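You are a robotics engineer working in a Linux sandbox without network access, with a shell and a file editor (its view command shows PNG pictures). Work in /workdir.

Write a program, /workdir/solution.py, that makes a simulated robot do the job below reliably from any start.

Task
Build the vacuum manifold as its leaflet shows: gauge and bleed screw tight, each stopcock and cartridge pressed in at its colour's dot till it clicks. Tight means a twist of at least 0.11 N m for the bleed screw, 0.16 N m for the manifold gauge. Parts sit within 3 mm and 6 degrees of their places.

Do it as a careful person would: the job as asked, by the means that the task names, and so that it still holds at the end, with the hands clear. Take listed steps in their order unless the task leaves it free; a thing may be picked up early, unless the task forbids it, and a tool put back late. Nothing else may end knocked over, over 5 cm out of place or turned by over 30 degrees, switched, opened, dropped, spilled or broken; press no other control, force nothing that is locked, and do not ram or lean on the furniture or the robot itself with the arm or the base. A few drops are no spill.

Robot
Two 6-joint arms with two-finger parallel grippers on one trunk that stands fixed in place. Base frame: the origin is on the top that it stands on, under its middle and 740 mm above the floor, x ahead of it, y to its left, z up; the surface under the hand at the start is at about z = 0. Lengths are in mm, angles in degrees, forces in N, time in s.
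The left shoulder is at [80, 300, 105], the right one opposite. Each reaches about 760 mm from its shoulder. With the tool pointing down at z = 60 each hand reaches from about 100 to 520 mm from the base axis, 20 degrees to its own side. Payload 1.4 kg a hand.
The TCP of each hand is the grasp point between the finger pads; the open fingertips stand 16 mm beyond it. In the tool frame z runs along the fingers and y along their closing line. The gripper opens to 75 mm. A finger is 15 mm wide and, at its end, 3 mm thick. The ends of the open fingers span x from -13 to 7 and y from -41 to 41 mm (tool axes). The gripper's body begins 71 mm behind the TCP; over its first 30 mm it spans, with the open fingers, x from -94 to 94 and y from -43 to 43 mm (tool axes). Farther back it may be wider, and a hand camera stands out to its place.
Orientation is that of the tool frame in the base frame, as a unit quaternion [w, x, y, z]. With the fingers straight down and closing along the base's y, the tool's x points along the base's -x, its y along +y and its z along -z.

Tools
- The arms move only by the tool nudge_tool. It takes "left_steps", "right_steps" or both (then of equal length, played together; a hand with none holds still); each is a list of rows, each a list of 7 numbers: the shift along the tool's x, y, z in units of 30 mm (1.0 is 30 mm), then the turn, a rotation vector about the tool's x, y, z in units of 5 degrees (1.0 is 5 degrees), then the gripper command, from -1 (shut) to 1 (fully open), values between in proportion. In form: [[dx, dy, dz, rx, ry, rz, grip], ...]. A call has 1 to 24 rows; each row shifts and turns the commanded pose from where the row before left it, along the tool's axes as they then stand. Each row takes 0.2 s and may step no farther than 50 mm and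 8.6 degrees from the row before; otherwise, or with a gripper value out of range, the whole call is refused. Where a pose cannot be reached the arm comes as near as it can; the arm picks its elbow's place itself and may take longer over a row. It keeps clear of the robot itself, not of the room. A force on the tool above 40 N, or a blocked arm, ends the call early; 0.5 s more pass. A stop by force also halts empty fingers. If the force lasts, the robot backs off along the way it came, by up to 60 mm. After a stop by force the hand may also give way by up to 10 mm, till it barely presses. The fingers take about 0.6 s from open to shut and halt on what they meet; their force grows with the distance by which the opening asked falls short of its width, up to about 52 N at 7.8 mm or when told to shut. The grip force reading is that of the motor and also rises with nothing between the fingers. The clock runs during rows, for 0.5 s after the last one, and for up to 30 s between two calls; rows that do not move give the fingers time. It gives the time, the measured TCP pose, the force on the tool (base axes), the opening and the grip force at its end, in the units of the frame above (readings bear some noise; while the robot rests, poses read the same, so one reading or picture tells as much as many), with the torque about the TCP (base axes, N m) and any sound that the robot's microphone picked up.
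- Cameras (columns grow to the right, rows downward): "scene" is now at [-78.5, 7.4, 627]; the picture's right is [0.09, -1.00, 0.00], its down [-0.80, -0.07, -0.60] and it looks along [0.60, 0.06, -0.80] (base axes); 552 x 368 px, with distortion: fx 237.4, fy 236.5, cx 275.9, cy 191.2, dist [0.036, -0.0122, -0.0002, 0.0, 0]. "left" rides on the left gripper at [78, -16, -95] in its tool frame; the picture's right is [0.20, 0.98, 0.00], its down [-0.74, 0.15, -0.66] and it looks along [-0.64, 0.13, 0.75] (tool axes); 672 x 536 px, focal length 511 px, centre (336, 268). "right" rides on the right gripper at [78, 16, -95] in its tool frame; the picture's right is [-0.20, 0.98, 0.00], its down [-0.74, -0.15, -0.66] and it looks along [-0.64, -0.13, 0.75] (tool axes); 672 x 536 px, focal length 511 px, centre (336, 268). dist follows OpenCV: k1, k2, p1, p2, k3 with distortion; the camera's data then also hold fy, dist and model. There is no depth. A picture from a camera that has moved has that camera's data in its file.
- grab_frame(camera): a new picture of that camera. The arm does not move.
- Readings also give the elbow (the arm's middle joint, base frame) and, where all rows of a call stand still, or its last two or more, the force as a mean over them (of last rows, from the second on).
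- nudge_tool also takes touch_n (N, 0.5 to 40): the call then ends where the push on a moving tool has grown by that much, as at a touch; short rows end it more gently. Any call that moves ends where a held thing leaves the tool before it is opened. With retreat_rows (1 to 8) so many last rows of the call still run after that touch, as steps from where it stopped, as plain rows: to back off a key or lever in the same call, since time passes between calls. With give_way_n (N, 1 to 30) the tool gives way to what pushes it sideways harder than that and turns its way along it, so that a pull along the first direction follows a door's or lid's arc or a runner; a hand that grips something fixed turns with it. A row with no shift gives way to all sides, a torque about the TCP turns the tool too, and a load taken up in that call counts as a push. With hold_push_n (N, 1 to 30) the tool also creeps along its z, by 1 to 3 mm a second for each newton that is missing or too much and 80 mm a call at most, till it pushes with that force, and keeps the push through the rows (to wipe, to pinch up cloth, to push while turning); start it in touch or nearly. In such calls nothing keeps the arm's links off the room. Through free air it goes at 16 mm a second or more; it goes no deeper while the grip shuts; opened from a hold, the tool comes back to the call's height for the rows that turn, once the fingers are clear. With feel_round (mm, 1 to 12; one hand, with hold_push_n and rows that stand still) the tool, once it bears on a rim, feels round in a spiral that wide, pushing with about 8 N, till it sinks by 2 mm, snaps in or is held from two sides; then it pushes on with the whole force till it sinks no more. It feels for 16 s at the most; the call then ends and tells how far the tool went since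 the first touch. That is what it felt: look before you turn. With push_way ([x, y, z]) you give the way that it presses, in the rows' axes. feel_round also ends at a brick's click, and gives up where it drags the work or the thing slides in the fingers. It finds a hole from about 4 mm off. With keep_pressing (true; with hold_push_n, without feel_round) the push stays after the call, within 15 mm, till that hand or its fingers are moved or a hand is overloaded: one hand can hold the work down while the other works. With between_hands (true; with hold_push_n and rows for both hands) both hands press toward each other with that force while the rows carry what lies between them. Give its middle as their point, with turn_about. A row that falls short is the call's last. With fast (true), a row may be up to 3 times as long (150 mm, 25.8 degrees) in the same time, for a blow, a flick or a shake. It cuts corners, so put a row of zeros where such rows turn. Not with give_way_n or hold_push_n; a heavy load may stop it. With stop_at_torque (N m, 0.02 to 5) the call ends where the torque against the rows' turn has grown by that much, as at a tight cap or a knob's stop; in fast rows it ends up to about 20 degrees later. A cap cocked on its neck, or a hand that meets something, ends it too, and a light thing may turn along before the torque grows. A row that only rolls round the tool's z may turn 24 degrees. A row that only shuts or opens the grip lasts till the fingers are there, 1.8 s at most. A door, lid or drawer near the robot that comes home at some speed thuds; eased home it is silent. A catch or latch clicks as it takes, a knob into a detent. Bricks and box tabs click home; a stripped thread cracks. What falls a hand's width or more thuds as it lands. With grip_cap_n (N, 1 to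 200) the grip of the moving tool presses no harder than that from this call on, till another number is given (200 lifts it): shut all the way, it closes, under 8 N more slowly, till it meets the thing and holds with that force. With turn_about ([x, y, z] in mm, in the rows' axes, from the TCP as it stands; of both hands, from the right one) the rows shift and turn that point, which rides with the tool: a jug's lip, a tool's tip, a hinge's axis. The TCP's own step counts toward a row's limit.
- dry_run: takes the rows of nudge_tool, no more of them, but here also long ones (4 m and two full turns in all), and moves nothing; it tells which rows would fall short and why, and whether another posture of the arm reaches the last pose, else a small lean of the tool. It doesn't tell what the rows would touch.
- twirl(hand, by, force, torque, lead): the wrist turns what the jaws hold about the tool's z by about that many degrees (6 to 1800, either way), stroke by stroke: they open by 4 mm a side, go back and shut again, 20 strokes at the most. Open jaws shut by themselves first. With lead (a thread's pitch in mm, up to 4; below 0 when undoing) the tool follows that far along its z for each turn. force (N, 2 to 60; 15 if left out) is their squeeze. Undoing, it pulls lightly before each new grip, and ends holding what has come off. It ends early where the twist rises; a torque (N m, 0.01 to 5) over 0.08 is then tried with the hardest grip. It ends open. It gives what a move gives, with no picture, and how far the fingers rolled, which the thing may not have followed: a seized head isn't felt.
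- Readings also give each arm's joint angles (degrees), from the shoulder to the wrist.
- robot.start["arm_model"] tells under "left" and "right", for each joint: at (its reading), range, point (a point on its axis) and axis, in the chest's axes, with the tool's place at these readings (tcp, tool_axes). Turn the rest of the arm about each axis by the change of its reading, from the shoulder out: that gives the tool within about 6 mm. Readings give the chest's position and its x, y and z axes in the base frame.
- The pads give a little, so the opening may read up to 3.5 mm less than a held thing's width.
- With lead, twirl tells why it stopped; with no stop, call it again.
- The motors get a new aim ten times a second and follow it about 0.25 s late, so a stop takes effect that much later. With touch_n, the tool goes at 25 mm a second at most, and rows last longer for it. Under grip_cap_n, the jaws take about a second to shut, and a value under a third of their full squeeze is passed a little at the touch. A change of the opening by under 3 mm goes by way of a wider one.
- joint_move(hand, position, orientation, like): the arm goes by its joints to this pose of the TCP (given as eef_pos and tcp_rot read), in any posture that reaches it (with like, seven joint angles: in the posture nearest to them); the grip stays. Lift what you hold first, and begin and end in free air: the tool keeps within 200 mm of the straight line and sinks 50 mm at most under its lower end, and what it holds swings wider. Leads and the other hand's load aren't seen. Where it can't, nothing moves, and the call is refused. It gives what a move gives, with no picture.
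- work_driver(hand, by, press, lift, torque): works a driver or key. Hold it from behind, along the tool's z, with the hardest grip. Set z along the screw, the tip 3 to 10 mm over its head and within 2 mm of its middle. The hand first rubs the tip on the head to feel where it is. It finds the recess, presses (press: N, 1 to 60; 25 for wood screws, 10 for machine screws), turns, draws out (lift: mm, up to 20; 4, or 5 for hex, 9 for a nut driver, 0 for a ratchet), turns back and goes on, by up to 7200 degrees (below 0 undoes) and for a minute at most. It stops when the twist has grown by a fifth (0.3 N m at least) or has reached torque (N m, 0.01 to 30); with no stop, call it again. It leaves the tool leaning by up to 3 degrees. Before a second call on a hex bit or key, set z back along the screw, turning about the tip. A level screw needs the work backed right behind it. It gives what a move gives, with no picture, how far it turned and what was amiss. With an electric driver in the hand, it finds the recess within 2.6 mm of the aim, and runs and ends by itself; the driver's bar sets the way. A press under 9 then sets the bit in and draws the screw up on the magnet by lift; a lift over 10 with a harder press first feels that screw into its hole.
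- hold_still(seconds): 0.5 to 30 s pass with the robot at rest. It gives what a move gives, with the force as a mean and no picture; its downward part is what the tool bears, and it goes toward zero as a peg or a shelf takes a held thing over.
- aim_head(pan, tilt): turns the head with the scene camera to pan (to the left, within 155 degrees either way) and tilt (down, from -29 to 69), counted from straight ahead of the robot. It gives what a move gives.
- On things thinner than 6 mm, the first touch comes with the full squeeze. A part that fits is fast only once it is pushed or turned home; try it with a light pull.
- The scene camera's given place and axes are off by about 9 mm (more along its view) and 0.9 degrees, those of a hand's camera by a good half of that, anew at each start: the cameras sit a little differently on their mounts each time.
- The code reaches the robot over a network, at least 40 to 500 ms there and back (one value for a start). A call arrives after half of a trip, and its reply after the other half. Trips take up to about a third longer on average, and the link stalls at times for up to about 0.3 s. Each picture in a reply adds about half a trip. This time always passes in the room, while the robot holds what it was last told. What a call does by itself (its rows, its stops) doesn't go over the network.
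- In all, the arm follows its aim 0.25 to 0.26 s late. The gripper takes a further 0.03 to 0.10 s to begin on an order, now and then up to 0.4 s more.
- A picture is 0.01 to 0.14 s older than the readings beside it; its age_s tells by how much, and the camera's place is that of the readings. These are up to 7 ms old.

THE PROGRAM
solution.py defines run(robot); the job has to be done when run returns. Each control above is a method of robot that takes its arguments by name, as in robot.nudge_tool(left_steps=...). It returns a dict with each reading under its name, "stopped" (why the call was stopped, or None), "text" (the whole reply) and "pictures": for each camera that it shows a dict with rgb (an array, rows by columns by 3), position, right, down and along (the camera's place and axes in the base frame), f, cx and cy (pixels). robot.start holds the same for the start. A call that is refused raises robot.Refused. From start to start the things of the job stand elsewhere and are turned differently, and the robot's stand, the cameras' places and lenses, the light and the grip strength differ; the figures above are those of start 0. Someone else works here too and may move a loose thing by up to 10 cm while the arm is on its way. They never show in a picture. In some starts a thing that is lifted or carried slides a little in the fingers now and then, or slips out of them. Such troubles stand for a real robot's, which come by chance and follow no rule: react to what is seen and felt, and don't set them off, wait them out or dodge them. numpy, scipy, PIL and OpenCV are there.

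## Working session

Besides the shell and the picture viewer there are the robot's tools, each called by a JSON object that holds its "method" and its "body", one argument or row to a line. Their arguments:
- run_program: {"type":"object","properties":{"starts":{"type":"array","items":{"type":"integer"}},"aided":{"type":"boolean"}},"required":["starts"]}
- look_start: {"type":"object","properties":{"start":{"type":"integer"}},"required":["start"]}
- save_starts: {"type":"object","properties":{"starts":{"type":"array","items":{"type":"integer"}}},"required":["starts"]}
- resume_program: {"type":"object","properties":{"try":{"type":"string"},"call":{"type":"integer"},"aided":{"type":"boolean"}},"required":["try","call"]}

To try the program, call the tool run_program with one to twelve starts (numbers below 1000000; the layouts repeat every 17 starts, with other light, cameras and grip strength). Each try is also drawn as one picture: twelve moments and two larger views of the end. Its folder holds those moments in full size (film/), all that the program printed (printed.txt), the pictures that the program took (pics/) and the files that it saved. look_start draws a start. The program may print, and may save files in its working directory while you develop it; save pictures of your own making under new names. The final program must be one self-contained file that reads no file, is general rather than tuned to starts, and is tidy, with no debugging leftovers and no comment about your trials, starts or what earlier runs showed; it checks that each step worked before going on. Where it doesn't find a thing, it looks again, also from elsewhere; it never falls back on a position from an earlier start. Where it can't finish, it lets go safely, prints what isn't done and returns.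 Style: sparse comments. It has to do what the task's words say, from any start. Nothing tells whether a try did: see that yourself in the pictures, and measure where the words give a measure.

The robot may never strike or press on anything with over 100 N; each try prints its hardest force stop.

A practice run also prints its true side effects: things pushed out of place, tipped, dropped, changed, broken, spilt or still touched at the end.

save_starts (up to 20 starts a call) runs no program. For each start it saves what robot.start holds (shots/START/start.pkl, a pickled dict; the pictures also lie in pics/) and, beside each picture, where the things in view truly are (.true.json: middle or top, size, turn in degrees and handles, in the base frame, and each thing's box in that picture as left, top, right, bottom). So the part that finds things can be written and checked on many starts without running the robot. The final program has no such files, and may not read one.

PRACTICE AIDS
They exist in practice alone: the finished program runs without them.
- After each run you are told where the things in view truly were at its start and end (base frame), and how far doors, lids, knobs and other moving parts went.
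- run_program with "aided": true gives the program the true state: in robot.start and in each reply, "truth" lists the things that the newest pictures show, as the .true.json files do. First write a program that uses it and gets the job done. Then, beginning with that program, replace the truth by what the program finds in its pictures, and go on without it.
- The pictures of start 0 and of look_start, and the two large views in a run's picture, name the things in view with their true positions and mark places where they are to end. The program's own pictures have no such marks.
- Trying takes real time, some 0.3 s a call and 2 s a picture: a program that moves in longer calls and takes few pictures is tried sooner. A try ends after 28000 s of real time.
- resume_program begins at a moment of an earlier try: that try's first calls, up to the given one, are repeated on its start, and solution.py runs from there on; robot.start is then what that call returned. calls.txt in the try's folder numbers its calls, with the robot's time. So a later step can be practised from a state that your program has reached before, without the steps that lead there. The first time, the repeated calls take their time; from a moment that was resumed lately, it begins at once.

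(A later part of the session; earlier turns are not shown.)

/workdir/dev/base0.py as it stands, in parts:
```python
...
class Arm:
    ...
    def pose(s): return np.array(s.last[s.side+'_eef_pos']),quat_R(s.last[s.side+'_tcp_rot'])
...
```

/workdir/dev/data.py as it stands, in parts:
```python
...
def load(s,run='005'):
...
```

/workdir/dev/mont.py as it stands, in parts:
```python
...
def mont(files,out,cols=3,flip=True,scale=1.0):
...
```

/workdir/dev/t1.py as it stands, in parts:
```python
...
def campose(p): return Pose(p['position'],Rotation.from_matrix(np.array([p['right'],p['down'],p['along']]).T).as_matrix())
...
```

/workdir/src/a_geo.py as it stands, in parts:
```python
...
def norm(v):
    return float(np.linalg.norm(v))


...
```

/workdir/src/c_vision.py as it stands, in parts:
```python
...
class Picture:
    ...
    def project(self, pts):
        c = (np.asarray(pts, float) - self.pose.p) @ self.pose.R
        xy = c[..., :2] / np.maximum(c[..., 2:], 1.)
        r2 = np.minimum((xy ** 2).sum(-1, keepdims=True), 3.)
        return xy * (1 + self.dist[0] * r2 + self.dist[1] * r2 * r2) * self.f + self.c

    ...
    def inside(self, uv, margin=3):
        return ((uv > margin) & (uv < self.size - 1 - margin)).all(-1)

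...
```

```bash
cd /workdir && cat dev/gshapes.py dev/G.json dev/t3.py dev/t6.py dev/data.py dev/base0.py dev/x2.py
```

```text
TABLE=(95,120,150); WHITE=(232,230,224); GREY=(75,76,78); DARK=(40,40,42); ORANGE=(240,115,30); BEIGE=(205,188,150); AMBER=(140,55,30)
COLOURS={'red':(200,35,30),'yellow':(235,180,30),'green':(35,130,50),'blue':(30,55,175)}
G=dict(p0=-99,pitch=36,xs=49,xg=98,ldy=-20.5,ldr=5,lz0=5,lr=4,hr=3.2,hs=3.2,hg=5.2,hz=1,hr2=4.4,hg2=6.4,
 bz=12,br=8,bdy=-36.5,bdr=5,blx=78,bll=80,blw=10,pkx=-45,pkl=137,pkw=33,pll=241,plw=49,plz=16,
 ir=4,ih=9.5,ihz=1,ih2=10.5,
 f_tx=6.5,f_tz=15.5,f_ty=0,f_oy=1.5,f_ox=6.5,f_oz=15.5,f_fx=-3.6,f_fz=15.5,f_fy=0,f_rx=-25,f_ry=0,f_kx=5.7,f_ky=6.4,f_kz=-9.2,f_sx=3,f_sy=23)
def half(s,x,y,r,z,near,inner,outer,w=1):
    pts,out=outline(x,y,2*r,2*r,r,2.)
    s.add(s.MARK,pts+Z*z,Z,out,inner,outer,w)
def lid_shape(g):
    s=Shape(); s.slab(0,0,250,58,g['lr'],g['lz0'],17,WHITE,foot=.3)
    for i,c in enumerate(COLOURS.values()):
        x=g['p0']+i*g['pitch']; s.disc(x,g['ldy'],g['ldr'],17,c,WHITE)
    return s
def base_shape(g):
    s=Shape(); s.slab(0,0,268,88,g['br'],0,g['bz'],GREY,foot=.3,crease=.3)
    for i,c in enumerate(COLOURS.values()):
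        s.disc(g['p0']+i*g['pitch'],g['bdy'],g['bdr'],g['bz'],c,GREY)
    s.mark(g['blx'],g['bdy'],g['bll'],g['blw'],0,g['bz'],WHITE,GREY,1,4)
    s.box(0,0,g['pll'],g['plw'],0,17,GREY)
    s.mark(g['pkx'],0,g['pkl'],g['pkw'],0,18,DARK,GREY,.7,4)
    return s
def insert_shape(g):
    s=Shape(); s.slab(0,0,136,32,g['ir'],0,18,ORANGE,step=3)
    for i in range(4): s.disc((i-1.5)*g['pitch'],0,g['ih'],18-g['ihz'],(120,40,15),ORANGE,.5)
    return s
def finger_shape(g,w):
    s=Shape()
    for f in (1,-1):
        m=np.array([1,f,1]); o=np.array([0,f*w/2,0])
        root=np.array([g['f_rx'],g['f_ry'],-45]); far=np.array([g['f_fx'],g['f_fy'],g['f_fz']]); tip=np.array([g['f_tx'],g['f_ty'],g['f_tz']]); ot=np.array([g['f_ox'],g['f_oy'],g['f_oz']])
        kink=np.array([g['f_kx'],g['f_ky'],g['f_kz']]); sh=np.array([g['f_sx'],g['f_sy'],-42])
        for a,b,n,out in [(far,root,25,[-1,-1,0]),(far,tip,8,[0,-1,.3]),(tip,ot,3,[0,0,1]),(ot,kink,14,[0,1,0]),(kink,sh,18,[0,1,0])]:
            t=np.linspace(.12,.88,n)[:,None]; T=unit(b-a); B=unit(np.array(out)-T*(T@out))
            s.add(s.WIRE,(a+(b-a)*t)*m+o,np.cross(T,B)*m,B*m,(45,45,47),(130,140,155))
    return s
def finger_solid(w,grow=1.5):
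    from scipy.spatial import ConvexHull
    s=Shape()
    for f in (1,-1):
        for pts in ([[4,0,17],[-9.5,0,15],[4,3,17],[-9.5,3,15],[4.5,8,-11],[-31,8,-11],[-31,1,-11],[4.5,0,-11]],[[4.5,8,-11],[-31,8,-11],[-31,1,-11],[4.5,0,-11],[5,24,-48],[-64,24,-48],[-64,3,-48],[5,2,-70],[5,24,-70],[-64,24,-70],[-64,3,-70]]):
            h=ConvexHull(np.array(pts)*[1,f,1]+[0,f*w/2,0]).equations; h=np.unique(h.round(4),axis=0)
            s.solid('hull',(h[:,:3],grow-h[:,3]),DARK)
    s.box(-45,0,100,130,-110,-66,DARK)
    return s
{"f_tx": 2.9668645813128136, "f_tz": 17.630215662314587, "f_ty": 0.6807286603408, "f_oy": 3.1812610691943775, "f_ox": 4.172782233719896, "f_oz": 16.880566564850565, "f_fx": -9.34974727015602, "f_fz": 14.498182404313631, "f_fy": -0.06536964920162547, "f_rx": -61.87317654725059, "f_ry": 3.203713044025084, "f_kx": 4.484831614044178, "f_ky": 7.947405251348003, "f_kz": -10.948062856241318, "f_sx": 4.866988255243994, "f_sy": 20.62962899202807, "p0": -99.22468258945153, "pitch": 36.05598679460334, "ldy": -20.7682286119252, "ldr": 4.985482859099005, "lz0": 6.893033338206512, "bz": 10.937189236485134, "bdy": -36.54996452131686, "bdr": 5.215331928756783, "blx": 78.1079416856045, "bll": 80.41874987193506, "blw": 10.0, "pkx": -45.17259633170315, "pkl": 137.72135435591252, "pkw": 33.643559417257656, "ih": 9.45110179918217, "ihz": 1.4072672421861372}exec(open('dev/ba.py').read())
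rng=np.random.default_rng(0)
pics=[]
for s in range(17):
    st=pickle.load(open(f'shots/{s}/start.pkl','rb'))
    for side in ['left','right']: pics.append(((s,side),75,st['pictures'][side]))
for s in [0,3,7,10]:
    D,P=load(s)
    for i in [0,1,36,37]: pics.append(((s,P[i]['side']),75 if i%36==0 else 48.75,P[i]['pic']))
mc=np.diag([4,4,5,.5,.5,.5])**2
cams={k:[nominal(k[1]),nominal(k[1]),mc] for k,_,_ in pics}; bodies={0:[Pose(),Pose(),np.eye(6)*1e-6]}
keys=[k for k in G if k.startswith('f_')]
for rnd in range(4):
    obs=[];ims=[];sh=[]
    for k,w,d in pics:
        pic=Picture(d,cams[k][0]); A=shift_twist(-pic.pose.p)
        f=fit(pic,finger_shape(G,w),Pose(),A@(mc if rnd<2 else mc/25)@A.T+np.eye(6)*.01,[],rng); sh.append(f.share)
        if f.share>.4: obs.append(toobs(k,0,w,pic,f))
        if k[0] in(1,3) and len(ims)<6: ims.append(draw(pic,[f])[280:,:])
        cams[k][0]=f.pose.inv()@cams[k][0]
    print(np.percentile(sh,[0,10,50,100]))
    bundle(obs,cams,bodies,lambda w,g:finger_shape(g,w),G,keys)
saveG(keys)
d=np.array([turn_twist(c[1].R.T)@c[0].minus(c[1]) for c in cams.values()]); print(d.mean(0),d.std(0))
pickle.dump({k:(c[0].p,c[0].R) for k,c in cams.items()},open('dev/mounts.pkl','wb'))
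mont(ims[:4],'v/a.png',2,False,.7)
exec(open('dev/ba.py').read())
M={k:Pose(*v) for k,v in pickle.load(open('dev/mounts.pkl','rb')).items()}
C,Bd=pickle.load(open('dev/cams.pkl','rb'))
def grav(ch,q):
    fr=ch.links(q); P=np.array([f@p for f,p in zip(fr,ch.points)]); A=np.array([f.R@a for f,a in zip(fr,ch.axes)]); t=fr[-1]@ch.tool
    ms=[(1,1.47,(P[1]+P[2])/2),(2,.98,(P[2]+P[3])/2),(3,.47,(P[3]+P[4])/2),(4,.4,P[5]),(5,.7,t@[-40,0,-95])]
    return np.array([sum(m*9.81*np.cross(c-P[j],-Z)@A[j] for k,m,c in ms if k>=j)/1000 for j in range(6)])
data={}
for s in [0,3,7,10]:
  st=pickle.load(open(f'shots/{s}/start.pkl','rb'))
  for side in ['right','left']:
    ch=Chain(st,side); rows=[]
    for (ss,i),(p,R,H,m) in C.items():
        if ss!=s or m['side']!=side: continue
        Cv=np.linalg.inv(H+np.eye(6)*1e-6)
        if np.trace(Cv[:3,:3])**.5>2: continue
        h=np.array(m['hist']); d=np.zeros(6)
        for j in range(6):
            b=0
            for a in np.diff(h[:,j]): b=np.clip(b+a,-.3,.3)
            d[j]=b/.3
        rows.append((m['q'],Pose(p,R),Cv,d,grav(ch,m['q'])))
    data[(s,side)]=(ch,rows)
def solve(terms,key,show=False):
    ch,rows=data[key]; 
    sig=dict(off=[4]*6,tool=[1,1,1,.3,.3,.3],base=[15,15,15,4,4,.01],back=[.3]*6,grav=[.3]*6,gain=[.02]*6,link=[2]*4)
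    S=np.concatenate([sig[t] for t in terms]); x=np.zeros(len(S))
    def pred(x,q,d,g):
        v={};k=0
        for t in terms: v[t]=x[k:k+len(sig[t])]; k+=len(sig[t])
        z=np.zeros(6); dq=v.get('off',z)+v.get('back',z)*d+v.get('grav',z)*g+v.get('gain',z)*(q-[50,25,75,70,90,0])
        T=ch.forward(q+dq)
        if 'link' in v:
            fr=ch.links(q); P=np.array([f@p for f,p in zip(fr,ch.points)]); T=Pose(T.p+sum(v['link'][i]*unit(P[i+1]-P[i]) for i in range(4)),T.R)
        b=Pose(ch.points[0])
        return b.moved(v.get('base',z))@b.inv()@T@Pose().moved(v.get('tool',z))@M[key]
    for it in range(3):
        H=np.diag(1/S**2); b=-x/S**2; res=[]
        for q,cam,Cv,d,g in rows:
            p0=pred(x,q,d,g); J=np.array([pred(x+e*1e-3,q,d,g).minus(p0)/1e-3 for e in np.eye(len(x))]).T
            W=np.linalg.inv(Cv+np.diag([.4,.4,.4,.08,.08,.08])**2); r=cam.minus(p0); W=W/(1+r@W@r/30)
            H+=J.T@W@J; b+=J.T@W@r; res.append(shift_twist((p0@M[key].inv()).p-p0.p)@r)
        x+=np.linalg.solve(H,b)
    if show: print(key,*[f'\n   {t} {x[sum(len(sig[u]) for u in terms[:i]):][:len(sig[t])]}' for i,t in enumerate(terms)])
    return np.array(res)
if __name__=='__main__':
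  for terms in [['off'],['off','tool'],['off','tool','back'],['off','tool','back','grav'],['off','tool','back','grav','base'],['off','tool','back','grav','base','gain','link']]:
    r=np.vstack([solve(terms,k,len(terms)==4) for k in data]); print(terms,np.median(np.abs(r),0)*1.48)
import pickle,cv2,numpy as np
def load(s,run='005'):
    D=pickle.load(open(f'/workdir/runs/{run}_start{s}/log.pkl','rb'))
    P=[]
    for i,l in enumerate(D['log']):
        if l['tag']=='pic':
            l['pic']['rgb']=cv2.imdecode(l['pic']['rgb'],1); l['prev']=D['log'][i-1]; l['i']=i
            l['hist']=[x for x in D['log'][:i] if x['tag']!='pic' and x['side']==l['side']]
            P.append(l)
    return D,P
import numpy as np, time, pickle, cv2
from scipy.spatial.transform import Rotation as Rot

def quat_R(q): return Rot.from_quat([q[1],q[2],q[3],q[0]]).as_matrix()
def rv(v): return cv2.Rodrigues(np.radians(np.asarray(v,float)))[0]
def logR(R): return Rot.from_matrix(R).as_rotvec(degrees=True)
DOWN=np.diag([-1.,1,-1])
def down(yaw=0,pitch=0,roll=0):
    return rv([0,0,yaw])@rv([roll,0,0])@rv([0,-pitch,0])@DOWN
IDX=[0,1,3,4,5,6]
class Kin:
    def __init__(s,start,side):
        m=start['arm_model'][side]
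        s.at=np.array(m['at'])[IDX]; s.rng=np.array(m['range'])[IDX]
        s.pt=np.array(m['point'])[IDX]+[0,0,105]; s.ax=np.array(m['axis'])[IDX]
        s.ax/=np.linalg.norm(s.ax,axis=1)[:,None]
        s.p0=np.array(m['tcp'])+[0,0,105]; s.R0=Rot.from_matrix(np.array(m['tool_axes']).T).as_matrix()
    def fk(s,q,full=False):
        R=np.eye(3);t=np.zeros(3);P=[];A=[]
        for i in range(6):
            P.append(R@s.pt[i]+t);A.append(R@s.ax[i])
            Q=rv(s.ax[i]*(q[i]-s.at[i])); t=t+R@(s.pt[i]-Q@s.pt[i]); R=R@Q
        p=R@s.p0+t
        if full: return p,R@s.R0,np.array(P),np.array(A)
        return p,R@s.R0
    def ik(s,p,R,q=None,margin=0):
        q=s.at.copy() if q is None else np.array(q,float)
        for it in range(40):
            pp,RR,P,A=s.fk(q,True)
            e=np.r_[p-pp,200*cv2.Rodrigues(R@RR.T)[0].ravel()]
            if np.linalg.norm(e)<0.02: break
            J=np.vstack([np.cross(A,pp-P).T,200*A.T])
            d=np.degrees(np.linalg.solve(J.T@J+9*np.eye(6),J.T@e))
            d*=min(1,25/np.abs(d).max()); q0=q
            q=np.clip(q+d,s.rng[:,0]+margin,s.rng[:,1]-margin)
            if np.abs(q-q0).max()<1e-3: break
        return q,np.linalg.norm(e)
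import os
def first_start(robot):
    if 'arm_model' in robot.start: return robot.start
    return pickle.load(open('/workdir/shots/0/start.pkl','rb'))
LOG=[]
class Arm:
    def __init__(s,robot,side):
        s.r=robot; s.side=side; s.last=robot.start; s.grip=1.0; s.k=Kin(first_start(robot),side)
    def pose(s): return np.array(s.last[s.side+'_eef_pos']),quat_R(s.last[s.side+'_tcp_rot'])
    def q(s): return np.array(s.last[s.side+'_joint angles'])[IDX]
    def send(s,rows,**k):
        while rows:
            s.last=s.r.nudge_tool(**{s.side+'_steps':rows[:24]},**k); rows=rows[24:]
            LOG.append({a:b for a,b in s.last.items() if a!='pictures'})
        return s.last
    def torows(s,path):
        out=[]
        for (p0,R0),(p1,R1) in zip(path,path[1:]):
            out.append([float(x) for x in list(R0.T@(p1-p0)/30)+list(logR(R0.T@R1)/5)+[s.grip]])
        return out
    def go(s,p,R,line=False,**k):
        p=np.array(p,float); q0=s.q()
        q1,e=s.k.ik(p,R,q0,1)
        if e>1: print('UNREACH',s.side,p,e,q1.round()); return None
        p0,R0=s.pose()
        w=logR(R0.T@R)
        n=max(1,int(np.ceil(max(np.linalg.norm(p-p0)/30,np.linalg.norm(w)/6))))
        if line: path=[(p0+(p-p0)*i/n,R0@rv(w*i/n)) for i in range(n+1)]
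        else: path=[(p0,R0)]+[s.k.fk(q0+(q1-q0)*i/n) for i in range(1,n+1)]
        s.send(s.torows(path),**k)
        q,Q=s.pose()
        print(s.side,'go',p.round(),'err',(q-p).round(1),logR(Q@R.T).round(1),s.last['stopped'])
        return s.last
    def snap(s,cam=None):
        r=s.r.grab_frame(camera=cam or s.side); LOG.append(r); return r
def R_quat(R):
    x,y,z,w=Rot.from_matrix(R).as_quat(); return [float(w),float(x),float(y),float(z)]
class Arm2(Arm):
    def sync(s,p,R):
        s.last=s.r.joint_move(hand=s.side,position=[float(x) for x in p],orientation=R_quat(R))
        print(s.last['text'][-500:])
        s.qc=s.k.ik(np.array(p,float),R,s.q())[0]; s.note('jm')
    def note(s,tag):
        LOG.append(dict(tag=tag,side=s.side,qc=s.qc.copy(),r={a:b for a,b in s.last.items() if a!='pictures'}))
    def goq(s,q1,tag='go',**k):
        q0=s.qc; (p0,R0),(p,R)=s.k.fk(q0),s.k.fk(q1)
        n=max(1,int(np.ceil(max(np.linalg.norm(p-p0)/28,np.linalg.norm(logR(R0.T@R))/6,np.abs(q1-q0).max()/7))))
        rows=s.torows([s.k.fk(q0+(q1-q0)*i/n) for i in range(n+1)])
        while rows:
            s.last=s.r.nudge_tool(**{s.side+'_steps':rows[:24]},**k); rows=rows[24:]
        s.qc=q1; s.note(tag)
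        if s.last['stopped']: print('STOP',s.last['stopped'])
    def snap(s):
        r=s.r.grab_frame(camera=s.side); LOG.append(dict(tag='pic',side=s.side,q=s.q(),w=s.last[s.side+'_gripper_width'],qc=s.qc.copy(),pic=r['pictures'][s.side],truth=r.get('truth')))
def run(robot):
    T={t['name']:t for t in robot.start['truth']}
    rng=np.random.default_rng(int(abs(T['manifold base']['centre'][0])))
    for side in ['right','left']:
        A=Arm2(robot,side); sg=1 if side=='left' else -1
        A.sync([340,sg*280,150],down(0,10))
        home=A.qc.copy()
        for g in [1,0.3,-0.4,-1]:
            A.grip=g; A.goq(A.qc); A.goq(A.qc); A.snap()
        A.grip=1
        names=['manifold base']*3+['manifold lid']*2+['vial insert']+(['red stopcock','blue stopcock'] if side=='right' else ['amber vial','bleed screw'])
        n=0
        while n<26:
            nm=names[n%len(names)]
            c=np.array(T[nm]['centre'])+[0,rng.uniform(-20,60)*(nm[0]=='m'),0]
            rad=np.degrees(np.arctan2(c[1]-sg*300,c[0]-60))
            R=down(rad+rng.uniform(-75,75),rng.uniform(-10,25),rng.uniform(-12,12))
            cam=np.array([78,-16*sg,-95.]); ray=np.array([-0.46,0.09*sg,0.88])
            p=c-R@(cam+ray*rng.uniform(170,270))
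            if p[2]<(65 if nm[0] in 'mv' else 110) or p[0]>440 or abs(p[1])>400: continue
            q,e=A.k.ik(p,R,home,4)
            if e>0.1: continue
            bad=False
            for a in np.linspace(0,1,12):
                pp,RR=A.k.fk(A.qc+(q-A.qc)*a)
                for pt in [[0,40,16],[0,-40,16],[94,0,-75],[-94,0,-65]]:
                    w=pp+RR@pt
                    if w[2]<(45 if abs(w[1])<110 and w[0]<420 else 95): bad=True
            if bad: 
                if rng.random()<0.02: A.goq(A.k.ik(np.array([280,sg*120,170.]),down(-sg*30,15),home)[0])
                continue
            A.goq(q); A.snap(); n+=1
            if n%4==0:
                for j in rng.choice(6,2,replace=False):
                    d=np.zeros(6); d[j]=rng.choice([-1.5,1.5]); A.goq(A.qc+d,'small')
                A.snap()
        A.goq(A.k.ik(np.array([280,sg*120,190.]),down(-sg*30,20),home)[0])
        A.goq(home)
        for j in range(6):
            for s_ in [1]*5+[-1]*8:
                d=np.zeros(6); d[j]=s_*(0.25 if j<3 else 0.5); A.goq(A.qc+d,'step%d'%j)
    for l in LOG:
        if 'pic' in l: l['pic']['rgb']=cv2.imencode('.png',l['pic']['rgb'])[1]
    pickle.dump(dict(log=LOG,start={a:b for a,b in robot.start.items() if a!='pictures'}),open('log.pkl','wb'))
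```

```bash
cd /workdir && cat dev/ba.py dev/t1.py dev/t4.py dev/mont.py; cat shots/0/pics/000_scene.true.json | head -120; ls runs/005_start0 runs/005_start0/film; sed -n 1,12p runs/005_start0/calls.txt
```

```text
exec(open('dev/t1.py').read().split("if __name__")[0]); exec(open('dev/gshapes.py').read())
import scipy.sparse as sp, scipy.sparse.linalg as spl, json, os
def qpose(r,s):
    q=r[s+'_tcp_rot']; return Pose(r[s+'_eef_pos'],Rotation.from_quat(q[1:]+q[:1]).as_matrix())
def nominal(side):
    sg=1 if side=='left' else -1
    return Pose([77.8,-15.9*sg,-95],Rotation.from_matrix(np.array([[.2028*sg,.9792,0],[-.7381,.1528*sg,-.6572],[-.6435,.1333*sg,.7537]]).T).as_matrix())
def draw(pic,fits,extra=()):
    a=pic.rgb.astype(np.uint8)[:,:,::-1].copy(); k=2
    a=cv2.resize(a,None,fx=k,fy=k,interpolation=cv2.INTER_CUBIC)
    for f in fits:
        if f is None: continue
        e=f.edges if hasattr(f,'edges') else f
        w=f.weight/ (f.weight.max()+1e-9)/np.maximum(e.weight,.01) if hasattr(f,'edges') else np.ones(e.n)*-1
        for uv,ww in zip(e.uv,w): cv2.circle(a,tuple(((uv+.5)*k*4-2).astype(int)),5,(255,0,255) if ww<0 else (0,255,0) if ww>.3 else (0,0,255),-1,cv2.LINE_AA,2)
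    return a
def limbpts(shape,idx,eye):
    e=shape.edges; p=e['p'][idx].copy(); l=e['kind'][idx]==Shape.LIMB
    if l.any():
        te=(eye-p[l])*[1,1,0]; r=e['radius'][idx][l]; c=(r/np.linalg.norm(te,axis=1))[:,None]
        p[l]+=(unit(te)*c+np.cross(e['a'][idx][l],unit(te))*np.sqrt(1-c*c))*r[:,None]
    return p
def bundle(obs,cams,bodies,build,G,keys,iters=3,gs=3.):
    """obs: (cam id, body id, shape key, pic, idx, target uv, normal, w). cams/bodies: id -> [pose, prior pose, cov]"""
    ci={k:len(keys)+6*i for i,k in enumerate(cams)}; bi={k:len(keys)+6*len(cams)+6*i for i,k in enumerate(bodies)}
    N=len(keys)+6*len(cams)+6*len(bodies)
    for it in range(iters):
        sk=set(o[2] for o in obs)
        S={k:build(k,G) for k in sk}; dS=[{k:build(k,{**G,p:G[p]+1e-3}) for k in sk} for p in keys]
        H=np.zeros((N,N)); b=np.zeros(N); ss=0;nn=0
        for c,bd,k,pic,idx,tg,nr,w in obs:
            pic.pose=cams[c][0]; po=bodies[bd][0]; eye=po.inv()@pic.pose.p
            P0=limbpts(S[k],idx,eye); pts=po@P0; r=((tg-pic.project(pts))*nr).sum(1)
            Jb=np.einsum('nk,nkj->nj',nr,pic.flow(pts,po.p)); Jc=-Jb@shift_twist(po.p-pic.pose.p)
            Jg=np.zeros((len(r),len(keys)))
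            for j,d in enumerate(dS):
                if len(d[k].edges['p'])==len(S[k].edges['p']): Jg[:,j]=(((limbpts(d[k],idx,eye)-P0)@po.R.T/1e-3)*Jb[:,:3]).sum(1)
            J=np.hstack([Jg,Jc,Jb]); ww=w/(1+(r/1.)**2); ii=np.r_[np.arange(len(keys)),ci[c]+np.arange(6),bi[bd]+np.arange(6)]
            H[np.ix_(ii,ii)]+=J.T@(ww[:,None]*J); b[ii]+=J.T@(ww*r); ss+=(ww*r*r).sum(); nn+=ww.sum()
        Hd=H.copy()
        for D_,ix in((cams,ci),(bodies,bi)):
            for k,(po,pr,cov) in D_.items():
                I=np.linalg.inv(cov); s=slice(ix[k],ix[k]+6); H[s,s]+=I; b[s]-=I@po.minus(pr)
        H[:len(keys),:len(keys)]+=np.eye(len(keys))/gs**2
        C=np.linalg.inv(H); x=C@b
        newG={**G,**{p:G[p]+x[j] for j,p in enumerate(keys)}}
        if any(len(build(k,newG).edges['p'])!=len(S[k].edges['p']) for k in sk): it=iters
        G.update(newG)
        for D_,ix in((cams,ci),(bodies,bi)):
            for k in D_: D_[k][0]=D_[k][0].moved(x[ix[k]:ix[k]+6])
        if it==iters: break
    print('rms',(ss/nn)**.5,{p:'%.2f(%.2f)'%(G[p],C[j,j]**.5) for j,p in enumerate(keys)})
    return {k:Hd[ci[k]:ci[k]+6,ci[k]:ci[k]+6] for k in cams}
def toobs(c,b,k,pic,f):
    m=f.weight>.02; e=f.edges
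    light=Picture.__new__(Picture); light.__dict__.update({a:v for a,v in pic.__dict__.items() if a not in('rgb','blurs')})
    return (c,b,k,light,e.index[m],(e.uv+e.normal*f.found[:,None])[m],e.normal[m],f.weight[m])
if os.path.exists('dev/G.json'): G.update(json.load(open('dev/G.json')))
def saveG(keys):
    old=json.load(open('dev/G.json')) if os.path.exists('dev/G.json') else {}
    json.dump({**old,**{k:float(G[k]) for k in keys}},open('dev/G.json','w'))
import sys,time; sys.path.insert(0,'dev')
from data import *; from mont import mont
for f in ['a_geo','b_arm','c_vision']: exec(open(f'src/{f}.py').read())
TABLE=(95,120,150); WHITE=(232,230,224); GREY=(75,76,78)
np.set_printoptions(precision=2,suppress=True,linewidth=200)
def campose(p): return Pose(p['position'],Rotation.from_matrix(np.array([p['right'],p['down'],p['along']]).T).as_matrix())
def tpose(t,z=0): return flat(t['centre'][0],t['centre'][1],z,t['yaw'])
def rect(pic,pose,z,lx,ly,k=5):
    xs,ys=np.meshgrid(np.arange(-lx,lx,1/k),np.arange(ly,-ly,-1/k))
    a=lookup(pic.rgb,pic.project(pose@np.stack([xs,ys,xs*0+z],-1))).astype(np.uint8)[:,:,::-1].copy()
    for x in range(-lx//10*10+10,lx,10):
        cv2.line(a,((x+lx)*k,0),((x+lx)*k,a.shape[0] if x%50==0 else 8),(0,255,0),1)
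        cv2.putText(a,str(x),((x+lx)*k-10,20),0,.4,(0,255,255))
    for y in range(-ly//10*10+10,ly,10):
        cv2.line(a,(0,(ly-y)*k),(a.shape[1] if y==0 else 8,(ly-y)*k),(0,255,0),1); cv2.putText(a,str(y),(10,(ly-y)*k+4),0,.4,(0,255,255))
    return a
if __name__=='__main__':
    D,P=load(3); T={t['name']:t for t in D['start']['truth']}
    lid=Shape(); lid.slab(0,0,250,58,4,5,17,WHITE,foot=0)
    base=Shape(); base.slab(0,0,268,88,8,0,12,GREY)
    rng=np.random.default_rng(0); ims=[]
    for i,nm,sh,z in [(9,'manifold lid',lid,17),(29,'manifold lid',lid,17),(4,'manifold base',base,12),(4,'manifold base',base,18)]:
        pic=Picture(P[i]['pic'],campose(P[i]['pic'])); po=tpose(T[nm])
        A=shift_twist(po.p-pic.pose.p); cov=A@np.diag([6,6,6,3,3,3.])**2@A.T
        t=time.time(); r=fit(pic,sh,po,cov,[],rng); print(time.time()-t,r.motion,r.share,r.count)
        ims.append(rect(pic,r.pose,z,140,50 if sh is base else 35,6))
    cv2.imwrite('v/a.png',np.vstack(ims))
exec(open('dev/ba.py').read())
rng=np.random.default_rng(0)
M={k:Pose(*v) for k,v in pickle.load(open('dev/mounts.pkl','rb')).items()}
B={'manifold lid':lid_shape,'manifold base':base_shape,'vial insert':insert_shape}
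cams={};bodies={};obs=[];ims=[];meta={}
S={k:b(G) for k,b in B.items()}; FS=finger_solid(75)
for s in [0,3,7,10]:
    D,P=load(s); T={t['name']:t for t in D['start']['truth']}
    for k in B: bodies[(s,k)]=[tpose(T[k]),tpose(T[k]),np.diag([.3,.3,.01,.01,.01,.3])**2]
    for side in ['right','left']:
      ch=Chain(D['start'],side); dq=np.zeros(6); C=np.eye(6)*2.5**2
      for i,l in enumerate(P):
        if l['side']!=side or i%36<4: continue
        tool=campose(l['pic'])@nominal(side).inv(); q,_=ch.inverse(tool,l['q'])
        tt,J=ch.jacobian(q+dq); cam=tt@M[(s,side)]; J=shift_twist(cam.p-tt.p)@J
        N=np.diag([2,2,2,.8,.8,.8])**2; cov=J@C@J.T+N; cam0=cam
        pic=Picture(l['pic'],cam); fs=[]; I=np.linalg.inv(cov); Im=np.zeros((6,6))
        sc=lambda:[(FS,pic.pose@M[(s,side)].inv())]+[(S[k],bodies[(s,k)][0]) for k in B]
        order=sorted(B,key=lambda k:-Edges(pic,S[k],bodies[(s,k)][0],sc()).n)
        for k in order:
            po=bodies[(s,k)][0]; A=shift_twist(po.p-pic.pose.p)
            if Edges(pic,S[k],po,sc()).n<(30 if fs else 100): continue
            f=fit(pic,S[k],po,A@np.linalg.inv(I)@A.T+np.diag([.7,.7,.2,.1,.1,.5])**2,sc(),rng)
            if f is None or f.share<.55: print('bad',s,i,k,f and f.share); continue
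            fs.append(f); obs.append(toobs((s,i),(s,k),k,pic,f)); 
            if len(fs)==1: pic.pose=po@f.pose.inv()@pic.pose
            I=I+A.T@f.info@A
        if fs:
            cams[(s,i)]=[pic.pose,cam0,np.diag([20,20,20,8,8,8.])**2]
            Rm=N+np.linalg.inv(I); K=C@J.T@np.linalg.inv(J@C@J.T+Rm); dq=dq+K@pic.pose.minus(cam0); C=C-K@J@C
            meta[(s,i)]=dict(side=side,q=q,qc=l['qc'],hist=[(np.array(h['r'][side+'_joint angles'])[JOINTS]) for h in l['hist']])
            if s==7 and len(ims)<6 and i%3==0: ims.append(draw(pic,fs))
      print(s,side,dq)
keys='p0 pitch ldy ldr lz0 bz bdy bdr blx bll blw pkx pkl pkw ih ihz'.split()
H=bundle(obs,cams,bodies,lambda k,g:B[k](g),G,keys); saveG(keys)
pickle.dump((dict((k,(c[0].p,c[0].R,H[k],meta[k])) for k,c in cams.items()),{k:(b[0].p,b[0].R) for k,b in bodies.items()}),open('dev/cams.pkl','wb'))
mont(ims,'v/a.png',3,True,.5)
import sys,cv2,numpy as np,os
def mont(files,out,cols=3,flip=True,scale=1.0):
    ims=[]
    for f in files:
        a=cv2.imread(f) if isinstance(f,str) else f
        if flip: a=a[::-1,::-1].copy()
        if scale!=1: a=cv2.resize(a,None,fx=scale,fy=scale,interpolation=cv2.INTER_AREA if scale<1 else cv2.INTER_CUBIC)
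        if isinstance(f,str): cv2.putText(a,os.path.basename(f)[:-4],(5,18),0,0.55,(0,255,255),1,cv2.LINE_AA)
        ims.append(a)
    h=max(a.shape[0] for a in ims);w=max(a.shape[1] for a in ims)
    ims=[cv2.copyMakeBorder(a,0,h-a.shape[0],0,w-a.shape[1],0) for a in ims]
    while len(ims)%cols: ims.append(np.zeros_like(ims[0]))
    cv2.imwrite(out,np.vstack([np.hstack(ims[i:i+cols]) for i in range(0,len(ims),cols)]))
if __name__=='__main__':
    mont(sys.argv[4:],sys.argv[1],int(sys.argv[2]),True,float(sys.argv[3]))
{"time_s": 0.0, "things": [{"name": "manifold base", "centre": [305.0, -50.0, 9.0], "size": [268.0, 88.0, 18.0], "yaw": -85.0, "tilt": 0, "foot_top_z": [0.0, 18.0], "box": [260, 204, 350, 231]}, {"name": "vial insert", "centre": [210.0, -82.0, 9.0], "size": [136.0, 32.0, 18.0], "yaw": -96.0, "tilt": 0, "foot_top_z": [0.0, 18.0], "box": [290, 236, 340, 257]}, {"name": "amber vial", "centre": [286.0, 241.0, 32.0], "size": [18.0, 18.0, 55.0], "yaw": -87.0, "tilt": 0, "foot_top_z": [4.0, 59.0], "box": [202, 203, 211, 216]}, {"name": "amber vial", "centre": [289.0, 189.0, 32.0], "size": [18.0, 18.0, 55.0], "yaw": -87.0, "tilt": 0, "foot_top_z": [4.0, 59.0], "box": [220, 204, 228, 216]}, {"name": "amber vial", "centre": [334.0, 244.0, 32.0], "size": [18.0, 18.0, 55.0], "yaw": -87.0, "tilt": 0, "foot_top_z": [4.0, 59.0], "box": [206, 191, 214, 203]}, {"name": "amber vial", "centre": [336.0, 192.0, 32.0], "size": [18.0, 18.0, 55.0], "yaw": -87.0, "tilt": 0, "foot_top_z": [4.0, 59.0], "box": [223, 191, 230, 203]}, {"name": "manifold chamber", "centre": [515.0, 83.0, 37.0], "size": [250.0, 58.0, 74.0], "yaw": -86.0, "tilt": 0, "foot_top_z": [0.0, 74.0], "box": [230, 146, 304, 173]}, {"name": "manifold lid", "centre": [428.0, 7.0, 9.0], "size": [250.0, 58.0, 17.0],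 "yaw": -89.0, "tilt": 0, "foot_top_z": [0.0, 17.0], "box": [250, 175, 325, 194]}, {"name": "bleed screw", "centre": [222.0, 238.0, 26.0], "size": [22.0, 22.0, 25.0], "yaw": -87.0, "tilt": 0, "foot_top_z": [13.0, 38.0], "box": [198, 226, 207, 235]}, {"name": "manifold gauge", "centre": [225.0, 186.0, 33.0], "size": [42.0, 42.0, 41.0], "yaw": -87.0, "tilt": 0, "foot_top_z": [13.0, 54.0], "box": [212, 220, 228, 237]}, {"name": "red stopcock", "centre": [375.0, -288.0, 31.0], "size": [14.0, 25.0, 47.0], "yaw": -114.0, "tilt": 0, "foot_top_z": [7.0, 54.0], "box": [380, 193, 387, 203]}, {"name": "yellow stopcock", "centre": [295.0, -251.0, 31.0], "size": [14.0, 25.0, 47.0], "yaw": -114.0, "tilt": 0, "foot_top_z": [7.0, 54.0], "box": [371, 214, 380, 225]}, {"name": "green stopcock", "centre": [415.0, -306.0, 31.0], "size": [14.0, 25.0, 47.0], "yaw": -114.0, "tilt": 0, "foot_top_z": [7.0, 54.0], "box": [383, 183, 390, 193]}, {"name": "blue stopcock", "centre": [335.0, -270.0, 31.0], "size": [14.0, 25.0, 47.0], "yaw": -114.0, "tilt": 0, "foot_top_z": [7.0, 54.0], "box": [376, 203, 383, 213]}, {"name": "red cartridge", "centre": [319.0, -315.0, 40.0], "size": [21.0, 21.0, 71.0], "yaw": -114.0, "tilt": 0, "foot_top_z": [4.0, 75.0], "box": [391, 204, 405, 218]}, {"name": "yellow cartridge", "centre": [399.0, -351.0, 40.0], "size": [21.0, 21.0, 71.0], "yaw": -114.0, "tilt": 0, "foot_top_z": [4.0, 75.0], "box": [398, 183, 411, 197]}]}runs/005_start0:
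calls.txt
film
film.png
log.pkl
pics
printed.txt
solution.py

runs/005_start0/film:
00_0s.png
01_22s.png
02_39s.png
03_64s.png
04_85s.png
05_116s.png
06_137s.png
07_171s.png
08_214s.png
09_272s.png
10_321s.png
11_392s.png
1 1.2 s joint_move
2 2.2 s nudge_tool
3 3.2 s nudge_tool
4 3.5 s grab_frame
5 4.8 s nudge_tool
6 5.7 s nudge_tool
7 6.1 s grab_frame
8 7.4 s nudge_tool
9 8.4 s nudge_tool
10 8.7 s grab_frame
11 10.0 s nudge_tool
12 11.0 s nudge_tool
```

View /workdir/start0/pics/000_scene.png

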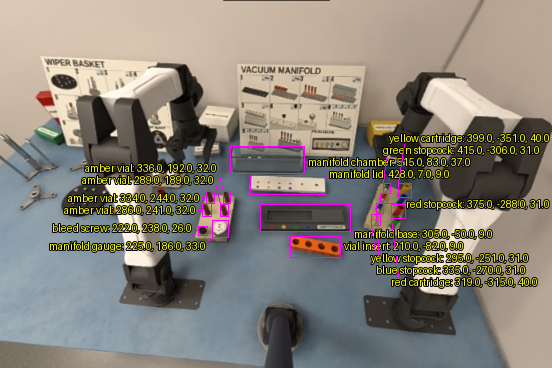

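View /workdir/runs/005_start0/film.png

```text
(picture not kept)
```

```bash
cd /workdir && cat > dev/u1.py <<'E'
exec(open('dev/ba.py').read())
ims=[];ims2=[]
for s in [0,3,7,10]:
    D,P=load(s); T={t['name']:t for t in D['start']['truth']}
    for i,l in enumerate(P):
        pic=Picture(l['pic'],campose(l['pic']))
        for nm,L in (('manifold gauge',ims),('blue stopcock',ims2)):
            c=np.array(T[nm]['centre']); uv=pic.project(c); d=norm(c-pic.pose.p)
            if pic.inside(uv,100) and uv[1]<380 and d<290 and (c-pic.pose.p)@pic.pose.R[:,2]>50:
                a=pic.rgb.astype(np.uint8)[::-1,::-1,::-1].copy(); cv2.putText(a,f'{s} {i}',(10,30),0,1,(0,255,255),2); L.append(a); print(nm,s,i,round(d))
mont(ims[:6],'v/a.png',3,False,.8); mont(ims2[:18:3],'v/b.png',3,False,.8)
E
python dev/u1.py | tr '\n' ';'
```

```text
blue stopcock 0 11 236;blue stopcock 0 12 268;blue stopcock 0 13 272;blue stopcock 0 22 234;blue stopcock 0 23 231;blue stopcock 0 32 225;blue stopcock 0 33 224;manifold gauge 0 68 238;manifold gauge 0 69 238;blue stopcock 3 11 220;blue stopcock 3 12 226;blue stopcock 3 13 225;blue stopcock 3 21 236;blue stopcock 3 22 211;blue stopcock 3 23 209;blue stopcock 3 32 205;blue stopcock 3 33 202;manifold gauge 3 58 252;manifold gauge 3 59 252;manifold gauge 3 68 261;manifold gauge 3 69 259;blue stopcock 7 11 226;blue stopcock 7 12 222;blue stopcock 7 13 219;blue stopcock 7 22 238;blue stopcock 7 23 237;blue stopcock 7 31 253;blue stopcock 7 32 263;blue stopcock 7 33 261;manifold gauge 7 48 239;manifold gauge 7 49 245;manifold gauge 7 58 217;manifold gauge 7 59 219;blue stopcock 10 12 229;blue stopcock 10 13 235;blue stopcock 10 21 248;blue stopcock 10 22 247;blue stopcock 10 23 244;blue stopcock 10 32 231;blue stopcock 10 33 235;manifold gauge 10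 48 257;manifold gauge 10 49 254;manifold gauge 10 58 246;manifold gauge 10 59 246;blue stopcock 10 66 282;manifold gauge 10 68 245;manifold gauge 10 69 244;
```

View /workdir/v/a.png

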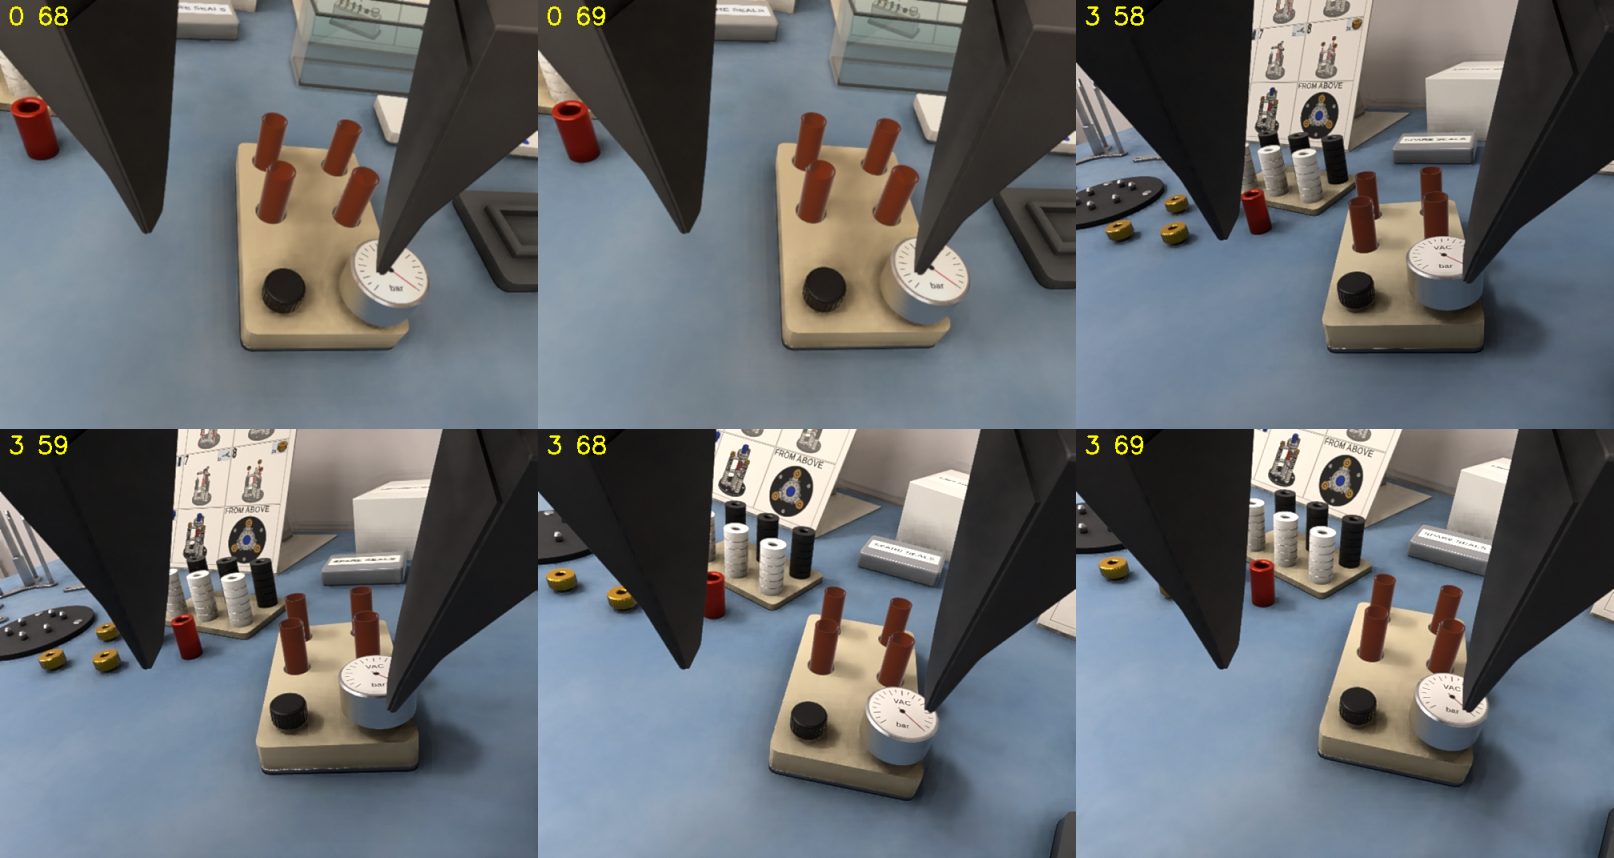

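View /workdir/v/b.png

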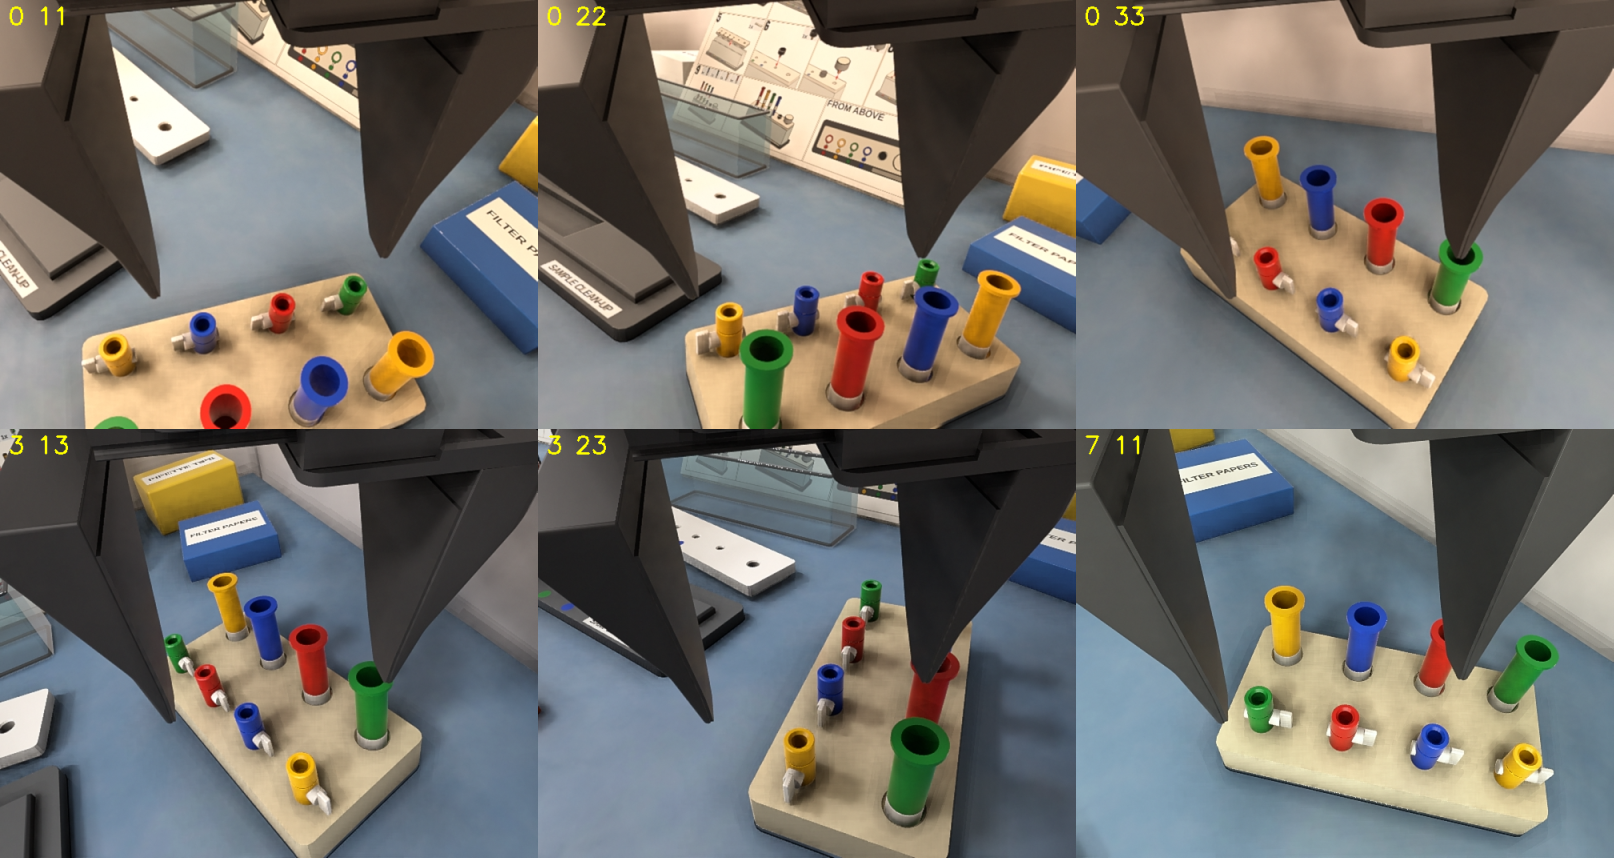

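```bash
cd /workdir && cat > dev/u2.py <<'E'
exec(open('dev/ba.py').read())
def crop(s,i,x,y,w,h,k=4):
    D,P=load(s); a=P[i]['pic']['rgb'][::-1,::-1,::-1]
    return cv2.resize(np.ascontiguousarray(a[y:y+h,x:x+w]),None,fx=k,fy=k,interpolation=cv2.INTER_CUBIC)
mont([crop(0,22,185,340,130,120),crop(3,23,270,360,130,120),crop(7,11,200,290,130,120),crop(3,58,315,310,130,120),crop(3,58,400,280,130,120),crop(0,68,310,130,130,120)],'v/a.png',3,False,1)
E
python dev/u2.py; python - <<'E'
import json,glob
for s in range(3):
  t=json.load(open(f'/workdir/shots/{s}/pics/000_scene.true.json'))
  print([ (x['name'],x['centre']) for x in t['things'] if 'cart' in x['name'] or 'stopc' in x['name']])
E
```

```text
[('red stopcock', [375.0, -288.0, 31.0]), ('yellow stopcock', [295.0, -251.0, 31.0]), ('green stopcock', [415.0, -306.0, 31.0]), ('blue stopcock', [335.0, -270.0, 31.0]), ('red cartridge', [319.0, -315.0, 40.0]), ('yellow cartridge', [399.0, -351.0, 40.0])]
[('red stopcock', [345.0, -290.0, 31.0]), ('yellow stopcock', [259.0, -271.0, 31.0]), ('green stopcock', [387.0, -299.0, 31.0]), ('blue stopcock', [302.0, -280.0, 31.0]), ('red cartridge', [296.0, -328.0, 40.0]), ('yellow cartridge', [382.0, -347.0, 40.0])]
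[('red stopcock', [270.0, -219.0, 31.0]), ('yellow stopcock', [187.0, -189.0, 31.0]), ('green stopcock', [311.0, -234.0, 31.0]), ('blue stopcock', [228.0, -204.0, 31.0]), ('red cartridge', [216.0, -251.0, 40.0]), ('yellow cartridge', [299.0, -281.0, 40.0])]
```

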